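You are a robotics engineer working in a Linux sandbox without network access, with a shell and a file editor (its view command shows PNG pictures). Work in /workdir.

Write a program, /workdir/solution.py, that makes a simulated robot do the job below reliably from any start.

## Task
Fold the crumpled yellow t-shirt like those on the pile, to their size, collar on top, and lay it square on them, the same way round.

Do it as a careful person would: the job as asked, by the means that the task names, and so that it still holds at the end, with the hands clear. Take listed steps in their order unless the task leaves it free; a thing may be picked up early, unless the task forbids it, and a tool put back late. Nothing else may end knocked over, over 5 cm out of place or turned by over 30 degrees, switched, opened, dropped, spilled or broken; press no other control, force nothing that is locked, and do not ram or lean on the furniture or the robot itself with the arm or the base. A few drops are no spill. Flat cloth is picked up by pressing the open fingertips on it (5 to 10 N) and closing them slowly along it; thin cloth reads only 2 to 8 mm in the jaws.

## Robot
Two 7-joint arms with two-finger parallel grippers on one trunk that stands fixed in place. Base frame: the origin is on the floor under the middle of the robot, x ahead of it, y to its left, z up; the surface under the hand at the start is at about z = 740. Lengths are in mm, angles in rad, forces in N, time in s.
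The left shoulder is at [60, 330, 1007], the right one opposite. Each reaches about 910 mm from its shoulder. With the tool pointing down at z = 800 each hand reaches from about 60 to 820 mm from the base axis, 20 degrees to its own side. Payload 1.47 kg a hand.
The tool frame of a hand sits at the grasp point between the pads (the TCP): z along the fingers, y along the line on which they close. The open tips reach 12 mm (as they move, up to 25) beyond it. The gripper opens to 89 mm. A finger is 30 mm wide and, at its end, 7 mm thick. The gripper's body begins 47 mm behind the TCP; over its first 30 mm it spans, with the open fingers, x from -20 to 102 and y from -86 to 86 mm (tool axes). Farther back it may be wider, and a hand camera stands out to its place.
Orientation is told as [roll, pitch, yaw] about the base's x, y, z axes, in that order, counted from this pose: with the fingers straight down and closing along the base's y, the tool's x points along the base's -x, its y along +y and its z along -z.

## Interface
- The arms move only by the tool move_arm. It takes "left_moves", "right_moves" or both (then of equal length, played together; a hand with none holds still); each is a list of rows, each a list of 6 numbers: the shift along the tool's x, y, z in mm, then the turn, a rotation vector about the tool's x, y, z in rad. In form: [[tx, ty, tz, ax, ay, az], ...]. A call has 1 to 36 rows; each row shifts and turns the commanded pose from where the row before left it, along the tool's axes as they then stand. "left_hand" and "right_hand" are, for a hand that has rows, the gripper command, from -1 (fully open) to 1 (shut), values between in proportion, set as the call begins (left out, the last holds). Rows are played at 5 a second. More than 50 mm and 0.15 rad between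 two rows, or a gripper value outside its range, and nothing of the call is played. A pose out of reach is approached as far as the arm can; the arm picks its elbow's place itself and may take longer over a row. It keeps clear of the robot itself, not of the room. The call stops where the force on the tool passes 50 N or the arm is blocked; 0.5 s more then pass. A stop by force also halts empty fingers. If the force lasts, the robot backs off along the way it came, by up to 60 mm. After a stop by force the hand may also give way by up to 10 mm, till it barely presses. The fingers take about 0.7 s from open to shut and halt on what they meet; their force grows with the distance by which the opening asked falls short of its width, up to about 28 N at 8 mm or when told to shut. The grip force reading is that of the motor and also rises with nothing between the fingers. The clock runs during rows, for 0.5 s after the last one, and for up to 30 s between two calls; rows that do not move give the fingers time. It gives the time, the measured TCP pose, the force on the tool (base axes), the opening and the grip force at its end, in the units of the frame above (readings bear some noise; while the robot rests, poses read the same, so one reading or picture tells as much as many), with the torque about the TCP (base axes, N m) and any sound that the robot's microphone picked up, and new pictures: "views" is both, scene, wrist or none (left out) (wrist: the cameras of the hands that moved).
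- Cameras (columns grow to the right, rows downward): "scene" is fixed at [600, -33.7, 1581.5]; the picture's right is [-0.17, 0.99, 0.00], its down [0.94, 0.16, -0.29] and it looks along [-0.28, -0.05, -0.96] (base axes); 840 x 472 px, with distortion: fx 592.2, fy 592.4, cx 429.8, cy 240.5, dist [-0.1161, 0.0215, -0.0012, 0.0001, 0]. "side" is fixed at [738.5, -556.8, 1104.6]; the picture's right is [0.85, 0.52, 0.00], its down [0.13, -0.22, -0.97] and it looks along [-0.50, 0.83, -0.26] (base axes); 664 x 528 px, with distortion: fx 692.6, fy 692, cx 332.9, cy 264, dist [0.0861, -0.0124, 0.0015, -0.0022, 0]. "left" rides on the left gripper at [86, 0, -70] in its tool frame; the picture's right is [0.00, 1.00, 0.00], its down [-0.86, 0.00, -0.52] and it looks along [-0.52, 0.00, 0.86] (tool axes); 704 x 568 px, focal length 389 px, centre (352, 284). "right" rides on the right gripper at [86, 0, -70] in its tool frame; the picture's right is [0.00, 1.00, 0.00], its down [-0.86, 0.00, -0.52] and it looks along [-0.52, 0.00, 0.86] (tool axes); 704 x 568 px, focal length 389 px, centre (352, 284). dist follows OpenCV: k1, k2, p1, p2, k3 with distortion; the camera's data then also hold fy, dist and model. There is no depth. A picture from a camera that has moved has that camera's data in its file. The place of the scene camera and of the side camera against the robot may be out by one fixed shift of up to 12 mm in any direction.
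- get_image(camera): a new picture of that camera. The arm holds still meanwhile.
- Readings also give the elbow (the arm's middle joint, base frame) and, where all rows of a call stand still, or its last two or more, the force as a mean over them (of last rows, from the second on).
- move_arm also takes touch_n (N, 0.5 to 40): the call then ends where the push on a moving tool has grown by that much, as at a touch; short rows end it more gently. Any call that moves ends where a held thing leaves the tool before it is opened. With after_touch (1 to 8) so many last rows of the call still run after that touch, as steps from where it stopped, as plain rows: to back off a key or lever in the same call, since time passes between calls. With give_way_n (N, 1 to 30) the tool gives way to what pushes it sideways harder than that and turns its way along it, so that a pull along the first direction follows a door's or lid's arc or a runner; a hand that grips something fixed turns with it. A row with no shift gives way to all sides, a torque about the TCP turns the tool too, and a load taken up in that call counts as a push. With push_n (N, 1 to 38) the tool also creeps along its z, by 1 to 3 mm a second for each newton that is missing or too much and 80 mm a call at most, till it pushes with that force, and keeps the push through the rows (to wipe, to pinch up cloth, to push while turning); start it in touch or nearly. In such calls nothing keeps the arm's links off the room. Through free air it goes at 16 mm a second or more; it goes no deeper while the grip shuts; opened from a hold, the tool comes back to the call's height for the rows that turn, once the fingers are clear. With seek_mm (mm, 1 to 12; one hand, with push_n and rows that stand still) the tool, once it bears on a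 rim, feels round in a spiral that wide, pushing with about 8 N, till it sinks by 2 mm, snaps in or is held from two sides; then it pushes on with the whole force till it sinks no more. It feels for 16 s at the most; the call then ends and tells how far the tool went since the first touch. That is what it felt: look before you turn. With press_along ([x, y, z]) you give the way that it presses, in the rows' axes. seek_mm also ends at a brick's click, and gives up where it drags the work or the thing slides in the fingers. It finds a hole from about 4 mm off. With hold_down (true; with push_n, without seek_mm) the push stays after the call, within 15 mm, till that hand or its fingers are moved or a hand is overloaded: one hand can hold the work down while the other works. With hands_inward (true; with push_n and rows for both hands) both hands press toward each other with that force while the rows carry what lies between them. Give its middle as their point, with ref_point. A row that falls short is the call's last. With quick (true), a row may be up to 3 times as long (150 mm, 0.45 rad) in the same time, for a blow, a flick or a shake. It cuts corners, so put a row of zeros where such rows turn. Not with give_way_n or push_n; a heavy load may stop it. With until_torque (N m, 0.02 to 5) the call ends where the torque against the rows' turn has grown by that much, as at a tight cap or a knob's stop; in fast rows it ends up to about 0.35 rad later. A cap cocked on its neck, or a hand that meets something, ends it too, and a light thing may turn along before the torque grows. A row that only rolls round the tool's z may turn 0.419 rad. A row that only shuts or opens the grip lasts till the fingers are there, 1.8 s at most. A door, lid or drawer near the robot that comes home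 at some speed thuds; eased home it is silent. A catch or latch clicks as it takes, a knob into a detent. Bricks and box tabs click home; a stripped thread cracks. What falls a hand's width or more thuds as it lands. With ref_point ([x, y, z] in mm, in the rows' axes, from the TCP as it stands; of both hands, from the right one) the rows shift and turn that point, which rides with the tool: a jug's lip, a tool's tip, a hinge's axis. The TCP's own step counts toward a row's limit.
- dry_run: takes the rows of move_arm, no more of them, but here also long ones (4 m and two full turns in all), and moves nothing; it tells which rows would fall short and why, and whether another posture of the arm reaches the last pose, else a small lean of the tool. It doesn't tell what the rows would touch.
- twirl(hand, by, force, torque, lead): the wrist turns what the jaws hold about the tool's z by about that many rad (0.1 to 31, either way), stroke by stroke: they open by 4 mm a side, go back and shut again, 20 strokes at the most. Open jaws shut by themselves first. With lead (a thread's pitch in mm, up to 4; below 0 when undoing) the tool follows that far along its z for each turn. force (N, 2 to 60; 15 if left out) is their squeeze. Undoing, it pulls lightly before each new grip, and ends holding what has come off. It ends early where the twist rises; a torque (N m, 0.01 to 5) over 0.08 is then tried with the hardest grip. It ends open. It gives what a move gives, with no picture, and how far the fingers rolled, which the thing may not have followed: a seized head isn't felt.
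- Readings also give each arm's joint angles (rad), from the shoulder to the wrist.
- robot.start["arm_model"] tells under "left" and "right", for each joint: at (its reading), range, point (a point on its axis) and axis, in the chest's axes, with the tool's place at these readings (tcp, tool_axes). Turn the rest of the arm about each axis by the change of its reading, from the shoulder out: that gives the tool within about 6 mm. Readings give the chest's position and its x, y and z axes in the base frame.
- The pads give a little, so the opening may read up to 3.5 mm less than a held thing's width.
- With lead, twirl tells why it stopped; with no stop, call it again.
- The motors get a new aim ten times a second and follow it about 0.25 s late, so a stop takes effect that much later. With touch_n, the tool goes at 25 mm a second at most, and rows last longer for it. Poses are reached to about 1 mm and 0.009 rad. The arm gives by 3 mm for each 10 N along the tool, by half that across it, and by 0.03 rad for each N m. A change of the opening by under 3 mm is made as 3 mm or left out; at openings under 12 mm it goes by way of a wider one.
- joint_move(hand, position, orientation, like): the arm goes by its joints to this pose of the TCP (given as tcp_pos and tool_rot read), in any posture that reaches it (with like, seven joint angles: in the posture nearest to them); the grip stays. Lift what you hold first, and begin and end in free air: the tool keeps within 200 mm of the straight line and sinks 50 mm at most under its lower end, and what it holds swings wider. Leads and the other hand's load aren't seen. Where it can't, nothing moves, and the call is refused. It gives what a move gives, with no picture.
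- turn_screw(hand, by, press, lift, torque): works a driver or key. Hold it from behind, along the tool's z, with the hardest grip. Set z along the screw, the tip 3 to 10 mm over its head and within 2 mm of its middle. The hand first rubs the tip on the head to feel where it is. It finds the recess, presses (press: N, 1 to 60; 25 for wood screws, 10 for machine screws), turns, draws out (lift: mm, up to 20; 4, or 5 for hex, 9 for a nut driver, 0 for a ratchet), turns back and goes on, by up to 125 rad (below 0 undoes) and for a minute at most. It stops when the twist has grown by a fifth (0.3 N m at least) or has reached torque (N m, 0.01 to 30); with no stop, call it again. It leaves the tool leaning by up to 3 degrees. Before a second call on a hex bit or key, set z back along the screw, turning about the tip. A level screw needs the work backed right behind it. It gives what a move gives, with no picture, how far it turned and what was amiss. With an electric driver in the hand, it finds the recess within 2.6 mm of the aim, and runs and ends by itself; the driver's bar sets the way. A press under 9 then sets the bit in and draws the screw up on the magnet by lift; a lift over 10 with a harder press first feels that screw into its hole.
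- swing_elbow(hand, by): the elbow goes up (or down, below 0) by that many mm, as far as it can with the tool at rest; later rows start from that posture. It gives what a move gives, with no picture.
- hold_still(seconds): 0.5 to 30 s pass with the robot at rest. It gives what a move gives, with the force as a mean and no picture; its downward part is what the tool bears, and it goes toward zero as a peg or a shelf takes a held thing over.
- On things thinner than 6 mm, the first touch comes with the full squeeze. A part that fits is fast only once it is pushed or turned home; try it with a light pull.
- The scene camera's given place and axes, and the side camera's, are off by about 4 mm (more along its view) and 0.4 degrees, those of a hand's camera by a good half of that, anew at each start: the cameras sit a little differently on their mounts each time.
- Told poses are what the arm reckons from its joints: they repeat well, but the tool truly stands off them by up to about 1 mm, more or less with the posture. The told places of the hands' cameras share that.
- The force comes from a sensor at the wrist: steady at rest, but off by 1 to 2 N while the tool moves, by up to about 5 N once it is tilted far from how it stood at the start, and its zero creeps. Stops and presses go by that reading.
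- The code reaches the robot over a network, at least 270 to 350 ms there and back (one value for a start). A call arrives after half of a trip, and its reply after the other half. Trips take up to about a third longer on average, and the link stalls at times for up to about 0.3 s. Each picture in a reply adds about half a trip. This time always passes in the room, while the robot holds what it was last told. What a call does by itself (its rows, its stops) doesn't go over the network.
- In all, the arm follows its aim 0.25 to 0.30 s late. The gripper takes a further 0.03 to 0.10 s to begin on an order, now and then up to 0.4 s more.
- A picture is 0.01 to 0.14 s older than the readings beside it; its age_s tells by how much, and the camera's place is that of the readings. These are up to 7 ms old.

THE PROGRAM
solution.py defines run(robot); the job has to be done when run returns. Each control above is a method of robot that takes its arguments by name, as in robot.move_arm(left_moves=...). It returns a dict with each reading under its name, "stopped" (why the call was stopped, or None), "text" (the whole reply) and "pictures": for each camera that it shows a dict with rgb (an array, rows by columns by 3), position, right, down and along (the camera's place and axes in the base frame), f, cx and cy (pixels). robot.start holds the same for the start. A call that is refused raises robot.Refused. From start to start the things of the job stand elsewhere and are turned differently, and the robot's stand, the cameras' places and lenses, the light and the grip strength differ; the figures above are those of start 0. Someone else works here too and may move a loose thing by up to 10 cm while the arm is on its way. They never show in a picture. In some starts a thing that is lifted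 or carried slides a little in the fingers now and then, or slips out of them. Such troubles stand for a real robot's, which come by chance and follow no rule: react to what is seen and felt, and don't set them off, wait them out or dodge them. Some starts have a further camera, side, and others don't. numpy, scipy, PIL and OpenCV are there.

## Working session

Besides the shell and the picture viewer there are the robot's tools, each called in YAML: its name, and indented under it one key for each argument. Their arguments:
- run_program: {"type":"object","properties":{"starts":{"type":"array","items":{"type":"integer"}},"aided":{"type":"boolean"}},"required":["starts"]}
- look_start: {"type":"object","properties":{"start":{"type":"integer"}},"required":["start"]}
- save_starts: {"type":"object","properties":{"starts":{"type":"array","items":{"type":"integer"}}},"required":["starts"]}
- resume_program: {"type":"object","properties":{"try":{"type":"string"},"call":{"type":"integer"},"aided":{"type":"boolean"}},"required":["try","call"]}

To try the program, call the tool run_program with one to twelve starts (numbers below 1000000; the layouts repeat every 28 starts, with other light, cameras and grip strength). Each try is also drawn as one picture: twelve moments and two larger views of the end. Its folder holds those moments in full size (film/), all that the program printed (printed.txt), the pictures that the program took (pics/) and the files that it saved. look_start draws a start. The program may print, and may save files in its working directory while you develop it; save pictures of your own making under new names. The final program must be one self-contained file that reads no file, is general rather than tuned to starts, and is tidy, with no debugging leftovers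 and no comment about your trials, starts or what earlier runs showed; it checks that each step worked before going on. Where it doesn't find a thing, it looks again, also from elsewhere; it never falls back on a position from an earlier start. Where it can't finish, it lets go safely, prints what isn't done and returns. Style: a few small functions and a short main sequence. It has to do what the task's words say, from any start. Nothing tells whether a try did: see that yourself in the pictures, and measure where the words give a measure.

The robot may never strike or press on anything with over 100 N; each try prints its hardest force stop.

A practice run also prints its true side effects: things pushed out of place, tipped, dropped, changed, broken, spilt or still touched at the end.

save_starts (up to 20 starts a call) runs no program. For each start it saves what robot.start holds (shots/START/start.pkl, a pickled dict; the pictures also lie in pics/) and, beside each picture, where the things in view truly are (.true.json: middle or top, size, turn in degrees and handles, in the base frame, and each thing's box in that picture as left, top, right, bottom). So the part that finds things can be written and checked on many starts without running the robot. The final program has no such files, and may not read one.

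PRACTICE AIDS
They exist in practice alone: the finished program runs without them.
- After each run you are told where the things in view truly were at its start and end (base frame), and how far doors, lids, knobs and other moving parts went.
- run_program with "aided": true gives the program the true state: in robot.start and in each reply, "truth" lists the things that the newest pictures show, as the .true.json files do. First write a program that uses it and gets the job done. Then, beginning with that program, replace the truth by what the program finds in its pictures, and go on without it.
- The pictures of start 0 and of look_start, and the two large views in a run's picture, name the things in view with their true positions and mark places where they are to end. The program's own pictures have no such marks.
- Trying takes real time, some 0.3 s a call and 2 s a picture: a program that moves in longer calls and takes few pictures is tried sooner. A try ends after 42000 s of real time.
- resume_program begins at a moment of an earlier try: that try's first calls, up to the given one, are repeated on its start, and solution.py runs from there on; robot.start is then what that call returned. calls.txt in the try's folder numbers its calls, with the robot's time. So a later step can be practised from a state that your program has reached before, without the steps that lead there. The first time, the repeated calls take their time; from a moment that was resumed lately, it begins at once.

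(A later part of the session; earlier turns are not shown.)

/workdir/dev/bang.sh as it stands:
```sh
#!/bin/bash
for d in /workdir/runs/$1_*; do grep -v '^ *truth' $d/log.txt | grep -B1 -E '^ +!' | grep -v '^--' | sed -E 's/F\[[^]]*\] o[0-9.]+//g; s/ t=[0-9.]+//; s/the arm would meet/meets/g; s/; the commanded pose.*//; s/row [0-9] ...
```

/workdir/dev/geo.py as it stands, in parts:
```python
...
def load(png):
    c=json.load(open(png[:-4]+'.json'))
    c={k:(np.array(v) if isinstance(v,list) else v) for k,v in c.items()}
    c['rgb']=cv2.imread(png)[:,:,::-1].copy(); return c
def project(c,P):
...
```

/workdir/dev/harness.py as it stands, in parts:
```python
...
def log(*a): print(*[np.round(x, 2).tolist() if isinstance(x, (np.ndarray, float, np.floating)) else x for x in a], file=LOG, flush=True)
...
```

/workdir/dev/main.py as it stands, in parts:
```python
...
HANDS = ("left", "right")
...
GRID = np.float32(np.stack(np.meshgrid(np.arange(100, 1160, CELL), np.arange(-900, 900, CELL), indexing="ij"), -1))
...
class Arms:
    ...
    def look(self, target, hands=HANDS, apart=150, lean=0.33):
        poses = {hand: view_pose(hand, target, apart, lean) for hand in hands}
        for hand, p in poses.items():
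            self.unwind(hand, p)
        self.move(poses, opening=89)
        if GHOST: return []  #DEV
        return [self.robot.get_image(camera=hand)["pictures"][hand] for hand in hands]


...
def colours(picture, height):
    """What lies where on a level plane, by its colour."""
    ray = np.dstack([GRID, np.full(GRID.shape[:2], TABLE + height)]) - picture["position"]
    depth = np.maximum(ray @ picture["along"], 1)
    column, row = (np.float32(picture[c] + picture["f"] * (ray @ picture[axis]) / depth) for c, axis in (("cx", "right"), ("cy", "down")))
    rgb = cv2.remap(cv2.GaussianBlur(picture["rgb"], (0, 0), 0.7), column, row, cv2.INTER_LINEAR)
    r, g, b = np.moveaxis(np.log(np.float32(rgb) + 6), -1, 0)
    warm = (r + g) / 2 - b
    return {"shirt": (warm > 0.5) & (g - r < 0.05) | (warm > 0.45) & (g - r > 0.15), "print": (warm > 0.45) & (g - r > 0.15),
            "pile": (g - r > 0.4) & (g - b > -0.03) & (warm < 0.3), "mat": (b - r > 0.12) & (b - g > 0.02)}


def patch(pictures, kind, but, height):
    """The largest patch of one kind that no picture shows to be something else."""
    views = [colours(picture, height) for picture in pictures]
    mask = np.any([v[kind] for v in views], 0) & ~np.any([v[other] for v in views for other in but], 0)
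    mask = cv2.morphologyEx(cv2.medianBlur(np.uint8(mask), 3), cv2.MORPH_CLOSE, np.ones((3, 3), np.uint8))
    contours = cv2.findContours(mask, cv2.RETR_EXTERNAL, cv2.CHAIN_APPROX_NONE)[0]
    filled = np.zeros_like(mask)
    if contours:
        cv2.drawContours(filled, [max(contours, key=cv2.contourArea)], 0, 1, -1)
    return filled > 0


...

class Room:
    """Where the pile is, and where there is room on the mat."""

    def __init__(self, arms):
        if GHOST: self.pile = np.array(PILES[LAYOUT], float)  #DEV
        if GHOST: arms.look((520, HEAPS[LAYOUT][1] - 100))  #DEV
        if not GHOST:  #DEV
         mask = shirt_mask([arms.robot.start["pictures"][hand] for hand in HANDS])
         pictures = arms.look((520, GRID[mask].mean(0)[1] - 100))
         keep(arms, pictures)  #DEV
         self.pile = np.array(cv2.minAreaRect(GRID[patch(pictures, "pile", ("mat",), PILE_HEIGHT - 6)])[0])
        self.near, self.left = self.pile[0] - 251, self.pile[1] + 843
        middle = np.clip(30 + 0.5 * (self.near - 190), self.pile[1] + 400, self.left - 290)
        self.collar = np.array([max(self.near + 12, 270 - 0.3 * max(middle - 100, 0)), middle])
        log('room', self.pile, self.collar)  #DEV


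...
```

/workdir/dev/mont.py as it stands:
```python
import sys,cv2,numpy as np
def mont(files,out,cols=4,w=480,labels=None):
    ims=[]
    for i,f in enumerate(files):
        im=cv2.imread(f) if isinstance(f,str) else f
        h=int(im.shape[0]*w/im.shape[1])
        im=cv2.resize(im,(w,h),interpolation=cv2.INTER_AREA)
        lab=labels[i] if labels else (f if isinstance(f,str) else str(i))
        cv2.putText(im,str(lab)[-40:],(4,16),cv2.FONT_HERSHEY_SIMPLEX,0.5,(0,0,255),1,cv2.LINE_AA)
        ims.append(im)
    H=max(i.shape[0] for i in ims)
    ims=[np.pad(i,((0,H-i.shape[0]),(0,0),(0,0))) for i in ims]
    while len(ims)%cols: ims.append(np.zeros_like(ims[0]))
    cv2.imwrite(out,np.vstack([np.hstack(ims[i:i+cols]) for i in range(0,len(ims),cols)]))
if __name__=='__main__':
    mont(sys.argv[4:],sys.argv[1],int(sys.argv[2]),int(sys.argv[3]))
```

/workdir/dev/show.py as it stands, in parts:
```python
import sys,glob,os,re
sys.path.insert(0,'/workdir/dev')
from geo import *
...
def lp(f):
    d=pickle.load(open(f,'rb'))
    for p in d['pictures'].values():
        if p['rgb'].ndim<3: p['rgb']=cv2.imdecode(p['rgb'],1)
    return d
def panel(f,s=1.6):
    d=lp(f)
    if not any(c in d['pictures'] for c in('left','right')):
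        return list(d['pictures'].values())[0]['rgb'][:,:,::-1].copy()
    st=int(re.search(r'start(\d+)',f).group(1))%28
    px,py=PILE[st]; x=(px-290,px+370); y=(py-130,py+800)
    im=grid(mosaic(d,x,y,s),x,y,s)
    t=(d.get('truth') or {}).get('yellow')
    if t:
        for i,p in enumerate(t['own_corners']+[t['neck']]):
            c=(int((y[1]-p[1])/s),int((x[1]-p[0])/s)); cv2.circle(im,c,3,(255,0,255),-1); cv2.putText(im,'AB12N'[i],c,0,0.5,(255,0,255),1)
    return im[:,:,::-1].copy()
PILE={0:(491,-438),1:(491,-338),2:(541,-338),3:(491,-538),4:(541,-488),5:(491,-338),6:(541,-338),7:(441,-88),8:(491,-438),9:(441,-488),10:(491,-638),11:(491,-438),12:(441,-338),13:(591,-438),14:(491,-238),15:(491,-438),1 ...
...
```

```bash
cd /workdir; grep -E '^\[' runs/018_start27/log.txt | grep ' L0 ' | sed -E 's/F\[[^]]*\] o[0-9.]+//g; s/ t=[0-9.]+//; s/, /,/g; s/L0 //' | grep -v release | cut -c1-230
```

```text
[1] __init__.look.unwind | l [509,117,1246] [-1.57,0.37,0.02]  J[0.1,0.1,0.2,1.1,0.3,1.8,-1.2]
[2] __init__.look | l [509,117,1247] [-1.57,0.37,0.03]  J[0.1,0.1,0.2,1.0,0.3,1.8,-1.2] | r [509,-303,1250] [1.57,0.33,-0.04]  J[0.1,0.1,-0.4,1.0,0.4,2.0,-1.6]
[3] take_sleeves.look | l [518,221,1249] [-1.57,0.35,0.03]  J[-0.1,0.1,0.1,1.0,0.4,1.9,-1.4] | r [518,-199,1248] [1.57,0.35,-0.03]  J[0.3,0.1,-0.3,1.0,0.4,1.9,-1.4]
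[4] take_sleeves | r [380,-345,1160] [0.8,0.2,0.0]  J[0.1,-0.6,-0.2,2.0,0.0,1.6,-0.8]
[5] take_sleeves.pinch | l [543,124,808] [1.72,0.0,0.0]  J[0.1,0.4,0.3,2.0,-0.1,0.8,2.2]
[6] take_sleeves | l [320,-130,1400] [0.1,1.17,-0.09]  J[1.2,0.3,0.6,0.9,-1.4,1.9,1.4]
[7] take_sleeves | l [782,186,1170] [0.2,0.85,0.0]  J[0.0,0.4,0.4,1.3,-0.7,0.8,0.8]
[8] take_sleeves.look | r [574,-198,1240] [1.57,0.62,-0.04]  J[0.2,0.3,-0.4,1.0,0.8,1.9,-1.5]
[9] take_sleeves | r [551,-74,942] [0.59,0.25,0.0]  J[0.6,0.1,-0.1,2.0,0.1,0.8,-0.2]
[10] take_sleeves.pinch | r [591,56,812] [0.59,0.25,0.0]  J[0.7,0.6,-0.1,1.7,0.1,0.6,-0.0]
[11] lay_out | l [630,171,1175] [1.57,-0.06,-0.22]  J[0.1,0.3,0.3,1.0,-0.1,1.6,1.9] | r [630,-61,1175] [1.57,0.14,-0.3]  J[0.4,0.3,0.1,1.0,-0.0,1.4,-1.1]
[12] lay_out | l [630,206,1175] [1.57,-0.06,-0.22]  J[0.0,0.3,0.3,1.1,-0.1,1.6,1.8] | r [630,-96,1175] [1.57,0.14,-0.3]  J[0.4,0.3,0.0,1.1,0.0,1.4,-1.2]
[13] lay_out | l [370,203,814] [1.57,0.0,0.0]  J[0.0,-0.2,0.4,2.7,0.1,0.7,1.9] | r [370,-93,814] [1.57,0.0,0.0]  J[0.5,-0.1,0.2,2.5,0.0,0.7,-0.9]
[16] open_collar.look | l [518,260,1249] [-1.57,0.34,0.04]  J[0.3,0.1,-0.5,1.0,0.4,2.0,-1.5] | r [518,-160,1248] [1.57,0.36,-0.03]  J[0.3,0.1,-0.2,1.0,0.4,1.9,-1.3]
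[17] open_collar.pinch | l [685,204,811] [0.0,0.2,0.0]  J[0.5,0.6,-0.4,1.7,0.2,0.7,0.1] | r [685,-92,811] [0.0,0.2,0.0]  J[0.6,0.7,-0.3,1.5,0.1,0.8,0.3]
[18] open_collar | l [430,205,1113] [0.0,0.2,0.0]  J[0.8,-0.5,-0.3,2.0,-0.2,1.4,0.5] | r [430,-93,1113] [0.0,0.2,0.0]  J[0.9,-0.3,-0.2,1.9,-0.2,1.4,0.7]
[19] open_collar | l [725,204,814] [-0.0,0.2,0.0]  J[0.5,0.7,-0.4,1.5,0.3,0.8,0.0] | r [725,-94,814] [-0.0,0.2,0.0]  J[0.5,0.8,-0.2,1.3,0.1,0.9,0.3]
[22] fold_sides.look | l [501,258,1257] [-1.57,0.34,0.02]  J[0.3,0.1,-0.4,1.0,0.4,2.0,-1.5] | r [501,-155,1256] [1.57,0.35,-0.01]  J[0.3,0.1,-0.2,1.0,0.4,1.9,-1.3]
[23] fold_sides.fold_side.pinch | r [405,-189,812] [-0.0,0.25,0.0]  J[0.1,-0.2,0.4,2.8,-0.1,0.3,0.5] | l [724,-99,813] [-0.0,0.36,0.0]  J[0.8,1.2,-0.3,0.7,0.1,1.0,0.6]
[24] fold_sides.fold_side | l [724,-129,824] [-0.0,0.36,-0.7]  J[0.4,0.9,0.3,1.3,0.6,0.3,0.1] | r [406,-37,824] [-0.0,0.25,0.25]  J[0.2,-0.0,0.5,2.6,0.2,0.2,0.6]
[27] fold_sides.fold_side | l [600,385,1100] [-0.0,0.3,0.0]  J[0.0,-0.0,-0.1,1.7,0.0,1.1,-0.1]
[30] fold_sides.look | l [500,146,1256] [-1.57,0.35,0.01]  J[0.2,0.1,-0.0,1.0,0.4,1.9,-1.3] | r [500,-268,1257] [1.57,0.34,-0.02]  J[0.2,0.1,-0.4,1.0,0.4,2.0,-1.5]
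[31] fold_sides.fold_side.pinch | l [405,179,812] [-0.0,0.25,0.0]  J[-0.1,-0.2,0.6,2.8,0.0,0.3,0.5] | r [724,86,813] [-0.0,0.33,0.0]  J[0.7,1.2,-0.3,0.7,0.0,1.0,0.6]
[32] fold_sides.fold_side | l [405,-96,824] [-0.0,0.25,-0.25]  J[0.2,0.3,0.7,2.2,-0.6,0.4,1.4] | r [724,-4,824] [-0.0,0.33,0.7]  J[0.1,0.8,0.4,1.6,0.8,0.4,-0.3]
[35] fold_sides.fold_side | r [599,-397,1100] [-0.0,0.3,0.0]  J[-0.1,-0.0,-0.0,1.7,0.0,1.1,-0.2]
[38] fold_sides.look | l [500,145,1256] [-1.57,0.35,0.01]  J[-0.0,0.1,0.2,1.0,0.3,1.9,-1.2] | r [500,-269,1257] [1.57,0.34,-0.02]  J[-0.1,0.1,-0.0,1.0,0.4,2.0,-1.5]
[39] fold_half.pinch | l [722,14,813] [-1.57,0.35,0.0]  J[0.2,1.0,0.2,0.9,0.1,1.1,-1.3] | r [722,-146,813] [1.57,0.35,0.0]  J[0.1,0.9,0.1,1.2,0.3,1.1,-1.6]
[40] fold_half | l [302,14,842] [-1.57,0.25,0.55]  J[0.1,-0.5,1.2,2.9,0.4,0.0,-0.8] | r [302,-146,842] [1.57,0.02,-0.2]  J[0.2,-0.7,0.6,2.9,0.4,0.7,-1.2]
[43] stack.look | l [429,134,1272] [-1.57,0.33,0.0]  J[0.2,-0.1,0.1,1.2,0.3,1.9,-1.2] | r [429,-267,1272] [1.57,0.33,0.0]  J[0.1,-0.1,-0.2,1.2,0.3,2.0,-1.5]
[44] stack | r [428,-252,1060] [-1.27,0.0,0.0]  J[-0.4,-0.4,0.5,2.0,0.2,1.5,1.3]
[45] stack.pinch | l [488,20,816] [-1.57,0.6,0.0]  J[0.3,0.3,0.2,2.2,1.0,0.6,-1.9] | r [488,-152,809] [-1.57,-0.1,0.0]  J[-0.4,0.2,0.7,2.3,-0.1,0.7,2.0]
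[46] stack | l [388,21,1100] [-1.57,0.6,0.0]  J[0.3,-0.4,0.2,2.1,0.7,1.2,-1.3] | r [388,-154,1100] [-1.57,-0.1,0.0]  J[-0.4,-0.5,0.6,2.0,0.4,1.6,1.7]
[47] stack | l [628,-351,1082] [-1.57,1.12,0.89]  J[0.5,1.0,0.8,1.0,0.3,0.1,-1.9] | r [628,-525,1082] [-1.57,-0.08,0.07]  J[-0.6,0.5,0.3,1.0,-0.1,1.6,1.3]
[48] stack | l [383,-351,846] [-1.57,0.6,0.3]  J[1.1,0.7,0.0,1.6,0.1,0.1,-0.6] | r [383,-525,846] [-1.57,-0.1,0.3]  J[-0.8,-0.3,0.1,2.7,0.5,0.6,0.5]
[51] stack | l [480,50,1160] [-1.57,0.3,0.0]  J[0.7,0.0,-0.3,1.5,0.3,1.5,-1.1]
[52] stack.look | r [474,-453,1231] [1.57,0.25,-0.04]  J[-0.4,0.1,-0.0,1.1,0.3,2.0,-1.9]
```

```bash
cd /workdir; grep -v truth runs/019_start0/log.txt | sed -n '/^\[4[0-9]\]/,/^\[55\]/p' | sed -E 's/F\[[^]]*\]//g; s/ t=[0-9.]+//; s/, /,/g' | head -30 | cut -c1-260; dev/bang.sh 019 3 230 | head -40
```

```text
[40] fold_sides.fold_side.pinch | r [362,-176,752] [0.03,0.25,0.0]  o29.9 | l [733,-87,747] [0.03,0.37,0.01]  o29.9
[41] fold_sides.fold_side.pinch | r [362,-175,745] [0.02,0.25,0.01]  o30.4 | l [734,-88,748] [0.03,0.37,0.01]  o29.9
[42] fold_sides.fold_side.pinch | r [362,-176,745] [0.03,0.24,0.0]  o3.6 | l [735,-88,747] [0.02,0.38,0.0]  o3.9
[43] fold_sides.fold_side | l [735,-117,764] [0.02,0.38,-0.7]  o3.9 | r [359,-49,764] [0.03,0.24,0.25]  o3.6
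[45] fold_sides.fold_side.release | l [735,-117,764] [0.02,0.38,-0.7]  o29.6
[46] fold_sides.fold_side.release | l [734,-82,832] [0.02,0.38,-0.7]  o29.9
[47] fold_sides.fold_side | l [596,390,1040] [0.03,0.3,0.0]  o29.9
[48] fold_sides.fold_side | r [359,-49,764] [0.03,0.24,-0.6]  o3.6
[49] fold_sides.fold_side.release | r [359,-49,764] [0.03,0.24,-0.6]  o29.6
[50] fold_sides.fold_side.release | r [358,-4,832] [0.03,0.24,-0.6]  o29.6
[51] fold_sides.look | l [515,142,1212] [-1.57,0.33,0.0]  o88.4 | r [515,-259,1212] [1.57,0.33,0.0]  o88.9
body [274.13,-44.42,-0.0] 10.289999961853027 4.480000019073486
[54] fold_sides.fold_side.pinch | l [400,205,861] [-0.12,0.25,0.0]  o29.6 | r [703,58,879] [0.19,0.41,-0.0]  o29.9
      ! right hand : row 12 (row 12: joint 1 at its end (1 is at the shoulder); short by 28.0 mm and 0.07 rad)
[55] fold_sides.fold_side.pinch | l [402,205,852] [-0.12,0.25,0.0]  o29.6 | r [706,57,875] [0.19,0.41,0.0]  o29.9
0: [54] fold_sides.fold_side.pinch | l [400,205,861] [-0.12,0.25,0.0] | r [703,58,879] [0.19,0.41,-0.0]  ! right hand : (row 12: joint 1 at its end (1 is at the shoulder); short by 28.0 mm and 0.07 rad)
0: [55] fold_sides.fold_side.pinch | l [402,205,852] [-0.12,0.25,0.0] | r [706,57,875] [0.19,0.41,0.0]  ! right hand : (row 3: joint 1 at its end (1 is at the shoulder); short by 0.0 mm and 0.0 rad)
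0: [56] fold_sides.fold_side.pinch | l [404,205,847] [-0.12,0.25,0.0] | r [709,56,871] [0.18,0.41,0.0]  ! right hand : (row 2: joint 1 at its end (1 is at the shoulder); short by 0.0 mm and 0.0 rad)
1: body [280.59,62.94,0.03] 14.420000076293945 11.09000015258789 ! setback the shirt doesn't lie flat
11: body [266.97,46.72,0.02] 11.140000343322754 4.550000190734863 ! setback the shirt doesn't lie flat
12: body [285.19,24.01,0.11] 15.020000457763672 12.289999961853027 ! setback the shirt doesn't lie flat
16: [77] fold_half.release | l [299,12,842] [-1.34,0.53,0.49] | r [280,-143,844] [1.62,0.08,-0.3]  ! stopped in row 6 (left hand): the arm was blocked (hand on the other arm)
16:  ! unwind refused
17: body [279.46,41.38,-0.03] 10.329999923706055 8.630000114440918 ! setback the shirt doesn't lie flat
19: [74] fold_half.release | l [330,36,784] [-1.55,0.54,0.54] | r [306,-55,779] [1.47,0.09,-0.53]  ! left hand : (row 1: the arm can't take that pose from this posture; short by 0.0 mm and 0.07 rad)
2: [55] fold_sides.fold_side.pinch | l [428,235,746] [0.03,0.24,-0.0] | r [771,136,750] [0.23,0.62,-0.01]  ! missed ['left']
2: [60] fold_sides.fold_side | l [438,-49,825] [0.03,0.25,-0.2] | r [772,51,774] [0.23,0.73,0.56]  ! left hand : (row 21: meets the other arm; short by 4.0 mm and 0.0 rad)
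2: [73] fold_half | l [348,79,786] [-1.41,0.34,0.38] | r [345,-63,777] [1.55,0.32,-0.38]  ! stopped in row 30 (right hand): the force on the tool passed its limit at 63 N (the readings are from after the stop) (hand on the other arm)
24: [55] fold_sides.fold_side.pinch | l [408,230,745] [-0.04,0.25,0.0] | r [736,108,746] [-0.05,0.45,-0.0]  ! missed ['left']
24: [73] fold_half | l [323,101,788] [-1.63,0.17,0.32] | r [310,-64,806] [1.4,0.25,-0.44]  ! stopped in row 29 (left hand): the force on the tool passed its limit at 60 N (the readings are from after the stop) (hand on the other arm)
5: body [323.79,64.78,-0.01] 10.470000267028809 17.350000381469727 ! setback the shirt doesn't lie flat
6: body [327.31,71.64,0.03] 7.239999771118164 13.319999694824219 ! setback the shirt doesn't lie flat
8: body [323.38,-2.57,0.19] 12.34000015258789 15.460000038146973 ! setback the shirt doesn't lie flat
```

```bash
cd /workdir; cat > /tmp/t1.py <<'E'
import sys,glob,re
sys.path.insert(0,'/workdir/dev')
from show import lp,PILE
exec(''.join(l for l in open('/workdir/dev/main.py') if not l.rstrip().endswith('#DEV')).split('class Room')[0])
for f in sorted(glob.glob('/workdir/runs/01[479]_*/v01*.pkl')):
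    d=lp(f); st=int(re.search(r'start(\d+)',f).group(1))%28
    P=[p for c,p in d['pictures'].items() if c in HANDS]
    if len(P)<2 or '019' not in f and st in (0,1,2,5,6,8,11,12,16,17,19,24) and '014' not in f: continue
    m=GRID[patch(P,'mat',(),0)]
    r=cv2.minAreaRect(GRID[patch(P,'pile',('mat',),35)])
    print(f[14:26],st,'near %.0f left %.0f'%(np.percentile(m[:,0],0.3)-PILE[st][0]+251,np.percentile(m[:,1],99.7)-PILE[st][1]-843),np.round(np.array(r[0])-PILE[st]),np.round(r[1]),round(r[2],1))
E
python3 /tmp/t1.py
```

```text
014_start0/v 0 near 2 left -7 [-0.  2.] [212. 234.] 90.0
014_start1/v 1 near 12 left -153 [2. 7.] [206. 230.] 90.0
014_start11/ 11 near 10 left -443 [1. 0.] [234. 213.] 1.2
014_start12/ 12 near 0 left -5 [-2.  0.] [208. 234.] 90.0
014_start16/ 16 near 2 left -7 [-3.  3.] [232. 210.] 0.0
014_start17/ 17 near 2 left -3 [-1.  9.] [206. 232.] 90.0
014_start19/ 19 near 6 left -9 [-3.  5.] [234. 212.] 1.0
014_start2/v 2 near 10 left -159 [-2.  3.] [232. 211.] 1.0
014_start24/ 24 near 4 left 1 [-2.  2.] [208. 230.] 90.0
014_start5/v 5 near 2 left 3 [-3.  4.] [232. 208.] 0.0
014_start6/v 6 near 16 left -175 [ 3. -2.] [234. 210.] 1.3
014_start8/v 8 near 6 left -5 [ 3. -1.] [210. 232.] 90.0
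019_start0/v 0 near 2 left -7 [-1.  1.] [234. 212.] 1.0
019_start1/v 1 near 12 left -145 [0. 7.] [206. 230.] 90.0
019_start11/ 11 near 10 left -443 [1. 1.] [234. 212.] 1.1
019_start12/ 12 near 0 left -5 [-2.  0.] [208. 234.] 90.0
019_start16/ 16 near 2 left -5 [-2.  3.] [210. 234.] 90.0
019_start17/ 17 near 2 left -3 [0. 9.] [206. 230.] 90.0
019_start19/ 19 near 6 left -7 [-3.  6.] [212. 232.] 90.0
019_start2/v 2 near 10 left -155 [-3.  5.] [210. 232.] 90.0
019_start24/ 24 near 4 left 1 [-2.  2.] [208. 230.] 90.0
019_start5/v 5 near 4 left 3 [-1.  2.] [234. 209.] 1.1
019_start6/v 6 near 16 left -177 [2. 0.] [212. 234.] 90.0
019_start8/v 8 near 4 left -3 [ 3. -2.] [232. 209.] 1.0
```

```bash
cd /workdir; ls shots | tr '\n' ' '; ls shots/3 shots/3/pics
```

```text
0 1 10 11 12 13 14 15 16 17 18 19 2 20 21 22 23 24 25 26 27 3 4 5 6 7 8 9 shots/3:
pics
start.pkl

shots/3/pics:
000_left.json
000_left.png
000_left.true.json
000_right.json
000_right.png
000_right.true.json
000_scene.json
000_scene.png
000_scene.true.json
000_side.json
000_side.png
000_side.true.json
```

save_starts:
  starts: [1001,2002,3003,4004,5005,6006,7007,8008,9009,10010,11011,12012,13013,14014,15015,16016,17017,18018,19019,20020]

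```text
shots/1001: start.pkl, pics/000_scene.true.json, pics/000_right.true.json, pics/000_left.true.json, pics/000_side.true.json
shots/2002: start.pkl, pics/000_scene.true.json, pics/000_right.true.json, pics/000_left.true.json, pics/000_side.true.json
shots/3003: start.pkl, pics/000_scene.true.json, pics/000_right.true.json, pics/000_left.true.json, pics/000_side.true.json
shots/4004: start.pkl, pics/000_scene.true.json, pics/000_right.true.json, pics/000_left.true.json, pics/000_side.true.json
shots/5005: start.pkl, pics/000_scene.true.json, pics/000_right.true.json, pics/000_left.true.json, pics/000_side.true.json
shots/6006: start.pkl, pics/000_scene.true.json, pics/000_right.true.json, pics/000_left.true.json, pics/000_side.true.json
shots/7007: start.pkl, pics/000_scene.true.json, pics/000_right.true.json, pics/000_left.true.json, pics/000_side.true.json
shots/8008: start.pkl, pics/000_scene.true.json, pics/000_right.true.json, pics/000_left.true.json, pics/000_side.true.json
shots/9009: start.pkl, pics/000_scene.true.json, pics/000_right.true.json, pics/000_left.true.json, pics/000_side.true.json
shots/10010: start.pkl, pics/000_scene.true.json, pics/000_right.true.json, pics/000_left.true.json, pics/000_side.true.json
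shots/11011: start.pkl, pics/000_scene.true.json, pics/000_right.true.json, pics/000_left.true.json, pics/000_side.true.json
shots/12012: start.pkl, pics/000_scene.true.json, pics/000_right.true.json, pics/000_left.true.json, pics/000_side.true.json
shots/13013: start.pkl, pics/000_scene.true.json, pics/000_right.true.json, pics/000_left.true.json, pics/000_side.true.json
shots/14014: start.pkl, pics/000_scene.true.json, pics/000_right.true.json, pics/000_left.true.json, pics/000_side.true.json
shots/15015: start.pkl, pics/000_scene.true.json, pics/000_right.true.json, pics/000_left.true.json, pics/000_side.true.json
shots/16016: start.pkl, pics/000_scene.true.json, pics/000_right.true.json, pics/000_left.true.json, pics/000_side.true.json
shots/17017: start.pkl, pics/000_scene.true.json, pics/000_right.true.json, pics/000_left.true.json, pics/000_side.true.json
shots/18018: start.pkl, pics/000_scene.true.json, pics/000_right.true.json, pics/000_left.true.json, pics/000_side.true.json
shots/19019: start.pkl, pics/000_scene.true.json, pics/000_right.true.json, pics/000_left.true.json, pics/000_side.true.json
shots/20020: start.pkl, pics/000_scene.true.json, pics/000_right.true.json, pics/000_left.true.json, pics/000_side.true.json
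```

```bash
cd /workdir; cat > /tmp/t2.py <<'E'
import sys,glob,re,pickle,json,os
import numpy as np,cv2
sys.path.insert(0,'/workdir/dev')
from geo import *
from mont import mont
from show import PILE
R={'mat':[],'shirt':[],'pile':[]}; ims=[]; labs=[]
for s in sorted(map(int,os.listdir('/workdir/shots'))):
    d=pickle.load(open(f'/workdir/shots/{s}/start.pkl','rb'))
    T=json.load(open(f'/workdir/shots/{s}/pics/000_scene.true.json')); T=T if isinstance(T,list) else list(T.values())[0]
    y=[t for t in T if 'yellow' in t['name']]; pl=[t for t in T if 'teal' in t['name']]
    if s>100: print(s,s%28,[t['centre'][:2] for t in y+pl],PILE[s%28],[t['name'] for t in T if 'shirt' in t['name'] and t not in y+pl]) if not pl or np.abs(np.array(pl[0]['centre'][:2])-PILE[s%28]).max()>1 else 0
    if not y: continue
    c=y[0]['centre']; px,py=PILE[s%28]
    for cam in ('left','right'):
        p=d['pictures'][cam]; L=np.log(cv2.GaussianBlur(p['rgb'],(0,0),2).astype(float)+6)
        r,g,b=np.moveaxis(L,-1,0); warm=(r+g)/2-b
        def samp(P):
            uv=project(p,np.array(P,float)); ok=(uv[:,0]>0)&(uv[:,0]<703)&(uv[:,1]>0)&(uv[:,1]<340)
            if ok.sum()<4: return None
            u,v=uv[ok].astype(int).T; return np.median(warm[v,u]),np.median((g-r)[v,u]),np.median(g[v,u])
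        G=np.array([(a,b_) for a in range(-60,61,20) for b_ in range(-60,61,20)])
        m=samp([(c[0]+220*np.cos(a),c[1]+230*np.sin(a),740) for a in np.arange(0,6.28,.2)]); sh=samp(np.c_[G*0.8+c[:2],np.full(len(G),780)]); pi=samp(np.c_[G*1.3+(px,py),np.full(len(G),781)])
        if m: R['mat'].append((*m,s))
        if m and sh: R['shirt'].append((*sh,s,sh[0]-m[0],sh[1]-m[1]))
        if m and pi: R['pile'].append((*pi,s,pi[0]-m[0],pi[1]-m[1]))
    if s>100: ims.append(d['pictures']['right']['rgb'][:,:,::-1].copy()); labs.append(s)
for k,v in R.items():
    v=np.array(v); print(k,len(v)); print(np.round(np.percentile(v,[0,5,50,95,100],axis=0),2)[:,[0,1,2]+([4,5] if k!='mat' else [])])
mont(ims,'/tmp/a.png',5,280,labs)
E
python3 /tmp/t2.py
```

```text
Traceback (most recent call last):
  File "/tmp/t2.py", line 11, in <module>
    y=[t for t in T if 'yellow' in t['name']]; pl=[t for t in T if 'teal' in t['name']]
                  ^
TypeError: 'float' object is not iterable
```

View /tmp/a.png

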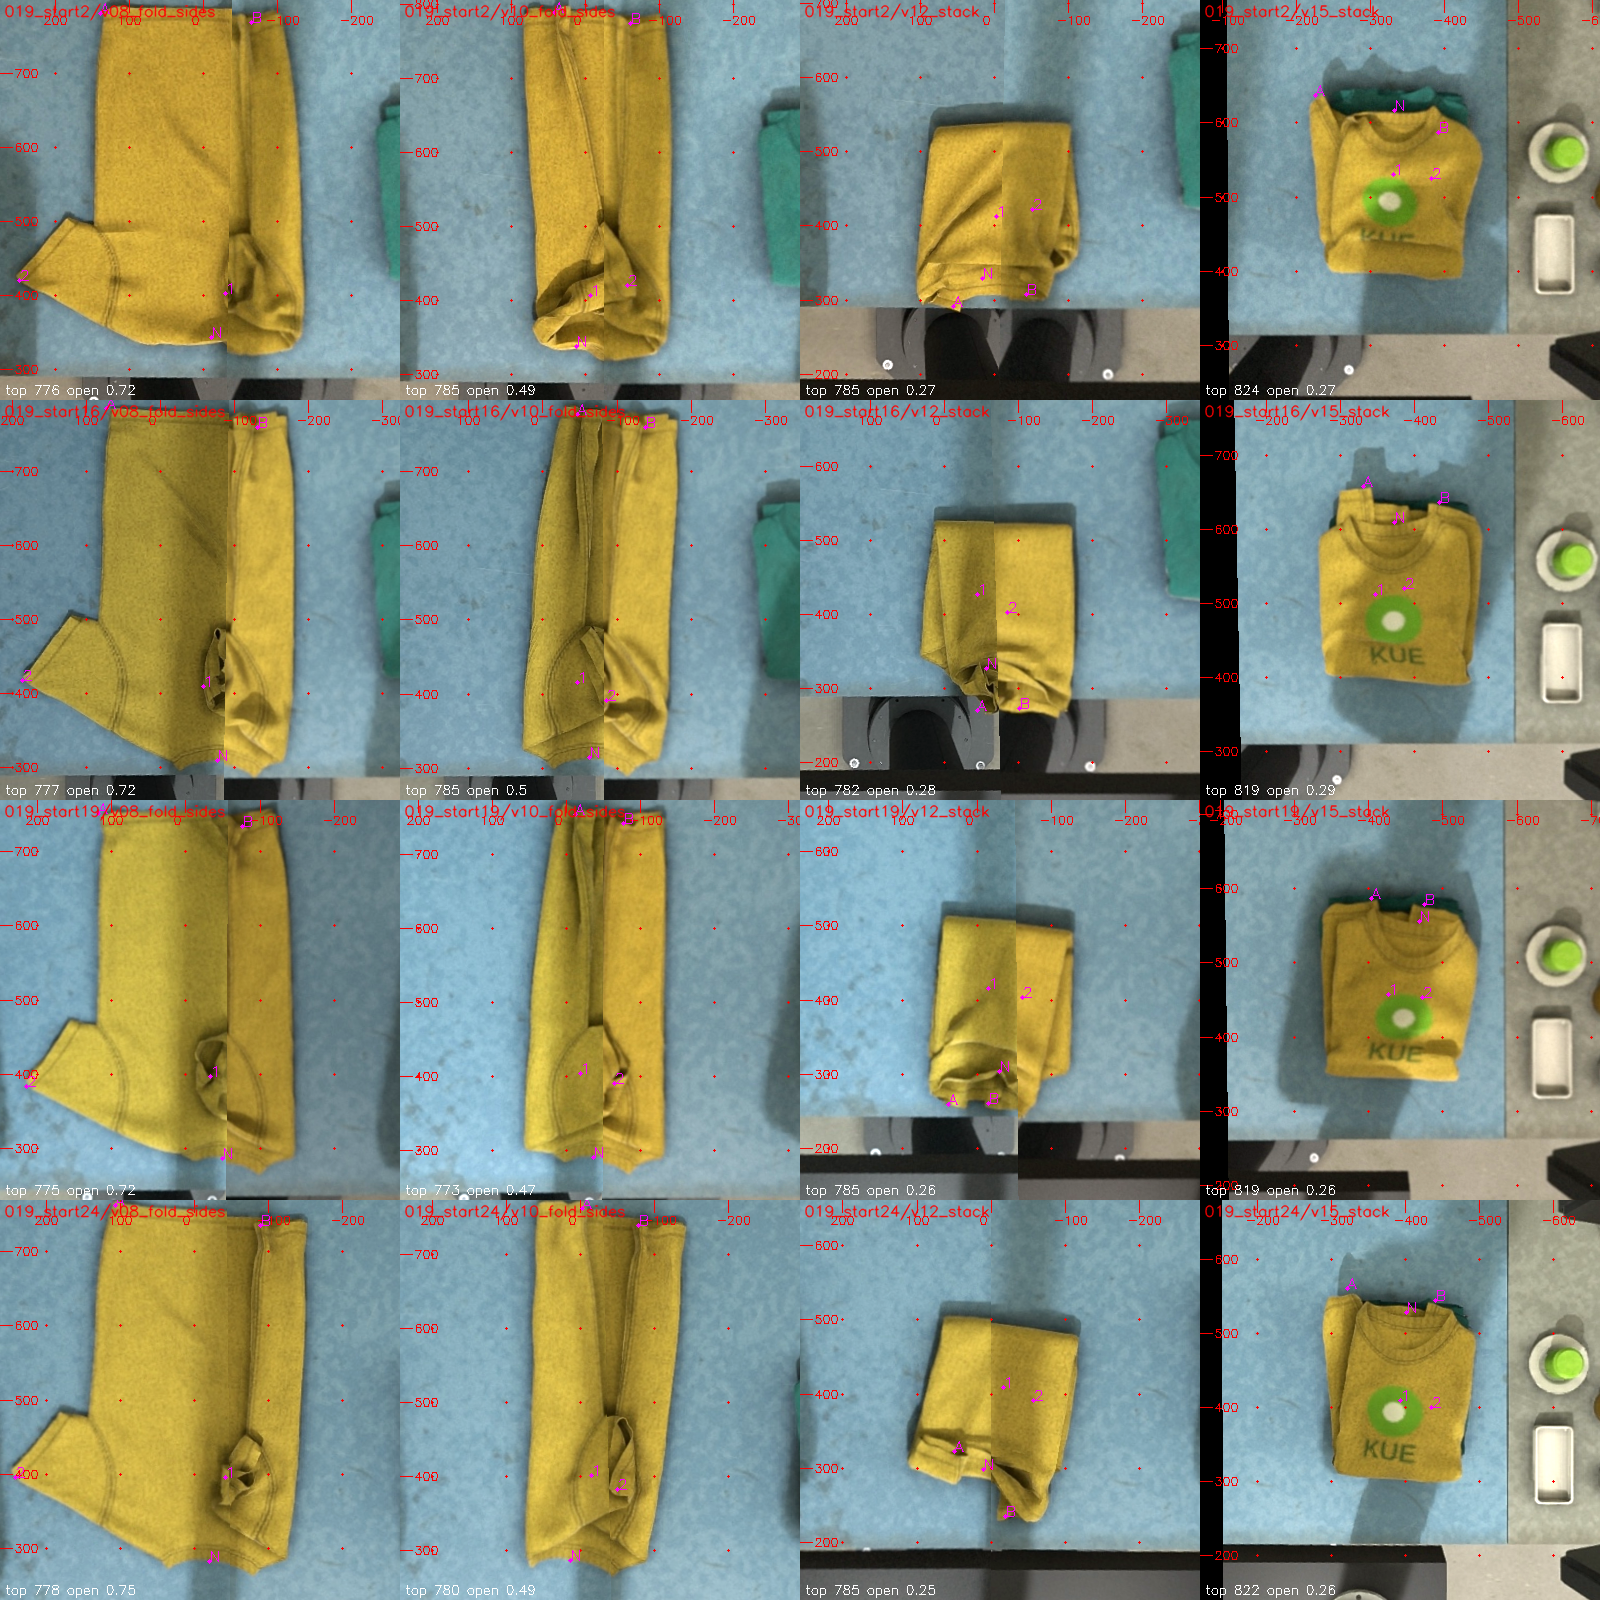

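```bash
cd /workdir; sed -i "s/T=T if isinstance(T,list) else list(T.values())\[0\]/T=[v for v in T.values() if isinstance(v,list)][0]/" /tmp/t2.py; python3 /tmp/t2.py
```

```text
mat 96
[[-0.31  0.07  4.36]
 [-0.28  0.16  4.55]
 [-0.19  0.23  4.83]
 [-0.12  0.29  5.01]
 [-0.04  0.32  5.15]]
shirt 91
[[ 0.84 -0.33  4.33  1.05 -0.42]
 [ 0.87 -0.24  4.47  1.12 -0.41]
 [ 0.96 -0.17  4.73  1.16 -0.4 ]
 [ 1.07 -0.11  5.07  1.22 -0.38]
 [ 1.16 -0.09  5.15  1.27 -0.37]]
pile 48
[[-0.34  0.5   4.3  -0.12  0.3 ]
 [-0.29  0.52  4.34 -0.09  0.34]
 [-0.22  0.62  4.57 -0.01  0.38]
 [-0.12  0.68  4.77  0.02  0.45]
 [-0.09  0.72  4.92  0.05  0.46]]
```

```bash
cd /workdir; cp dev/main.py dev/main_019.py; python3 - <<'E'
s=open('dev/main.py').read()
a=s.index('    r, g, b = np.moveaxis(np.log'); b=s.index('def patch(')
s=s[:a]+'''    r, g, b = np.moveaxis(np.log(np.float32(rgb) + 6), -1, 0)
    tint, seen, mat = np.dstack([(r + g) / 2 - b, g - r]), rgb.max(-1) > 20, (-0.19, 0.23)
    for spread in (0.25, 0.15, 0.1):
        alike = seen & (np.linalg.norm(tint - mat, axis=-1) < spread)
        mat = np.median(tint[alike], 0) if alike.any() else mat
    warm, green = np.moveaxis(tint - mat, -1, 0)
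    printed = (warm > 0.64) & (green > -0.08)
    return {"shirt": (warm > 0.68) & (green < -0.18) | printed, "print": printed,
            "pile": (green > 0.19) & (green / 2 + warm > -0.05) & (warm < 0.45), "mat": seen & (warm < 0.15) & (np.abs(green) < 0.14)}


'''+s[b:]
open('dev/main.py','w').write(s)
E
python3 /tmp/t1.py | tail -12; cat > /tmp/t3.py <<'E'
import sys,glob,re
sys.path.insert(0,'/workdir/dev')
from show import lp,PILE,mont
exec(''.join(l for l in open('/workdir/dev/main.py') if not l.rstrip().endswith('#DEV')).split('class Room')[0])
ims=[]
for f in sys.argv[1:]:
    for c,p in lp(f)['pictures'].items():
        v=colours(p,4); im=np.zeros(GRID.shape[:2]+(3,),np.uint8)
        im[v['mat']]=(200,100,50); im[v['pile']]=(0,120,0); im[v['shirt']]=(0,220,220); im[v['print']]=(0,255,0)
        ims.append(im[::-1,::-1].copy())
mont(ims,'/tmp/a.png',4,400,['']*len(ims))
E
python3 /tmp/t3.py runs/019_start{11,1,6,12}/v01*.pkl runs/019_start{2,19}/v15*.pkl runs/019_start11/v04*.pkl
```

```text
019_start0/v 0 near 2 left -1 [-1.  1.] [234. 212.] 1.0
019_start1/v 1 near 6 left 1 [0. 7.] [206. 230.] 90.0
019_start11/ 11 near 2 left -1 [1. 1.] [234. 212.] 1.2
019_start12/ 12 near -2 left -3 [-2.  0.] [208. 230.] 90.0
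019_start16/ 16 near 0 left -3 [-2.  3.] [210. 234.] 90.0
019_start17/ 17 near 2 left -3 [0. 9.] [206. 230.] 90.0
019_start19/ 19 near 0 left -7 [-3.  6.] [212. 232.] 90.0
019_start2/v 2 near 0 left -1 [-3.  4.] [212. 232.] 90.0
019_start24/ 24 near -2 left 3 [-2.  2.] [208. 230.] 90.0
019_start5/v 5 near 4 left 3 [-1.  5.] [210. 232.] 90.0
019_start6/v 6 near 4 left -3 [ 2. -1.] [210. 234.] 90.0
019_start8/v 8 near 4 left -3 [ 3. -1.] [234. 212.] 1.0
```

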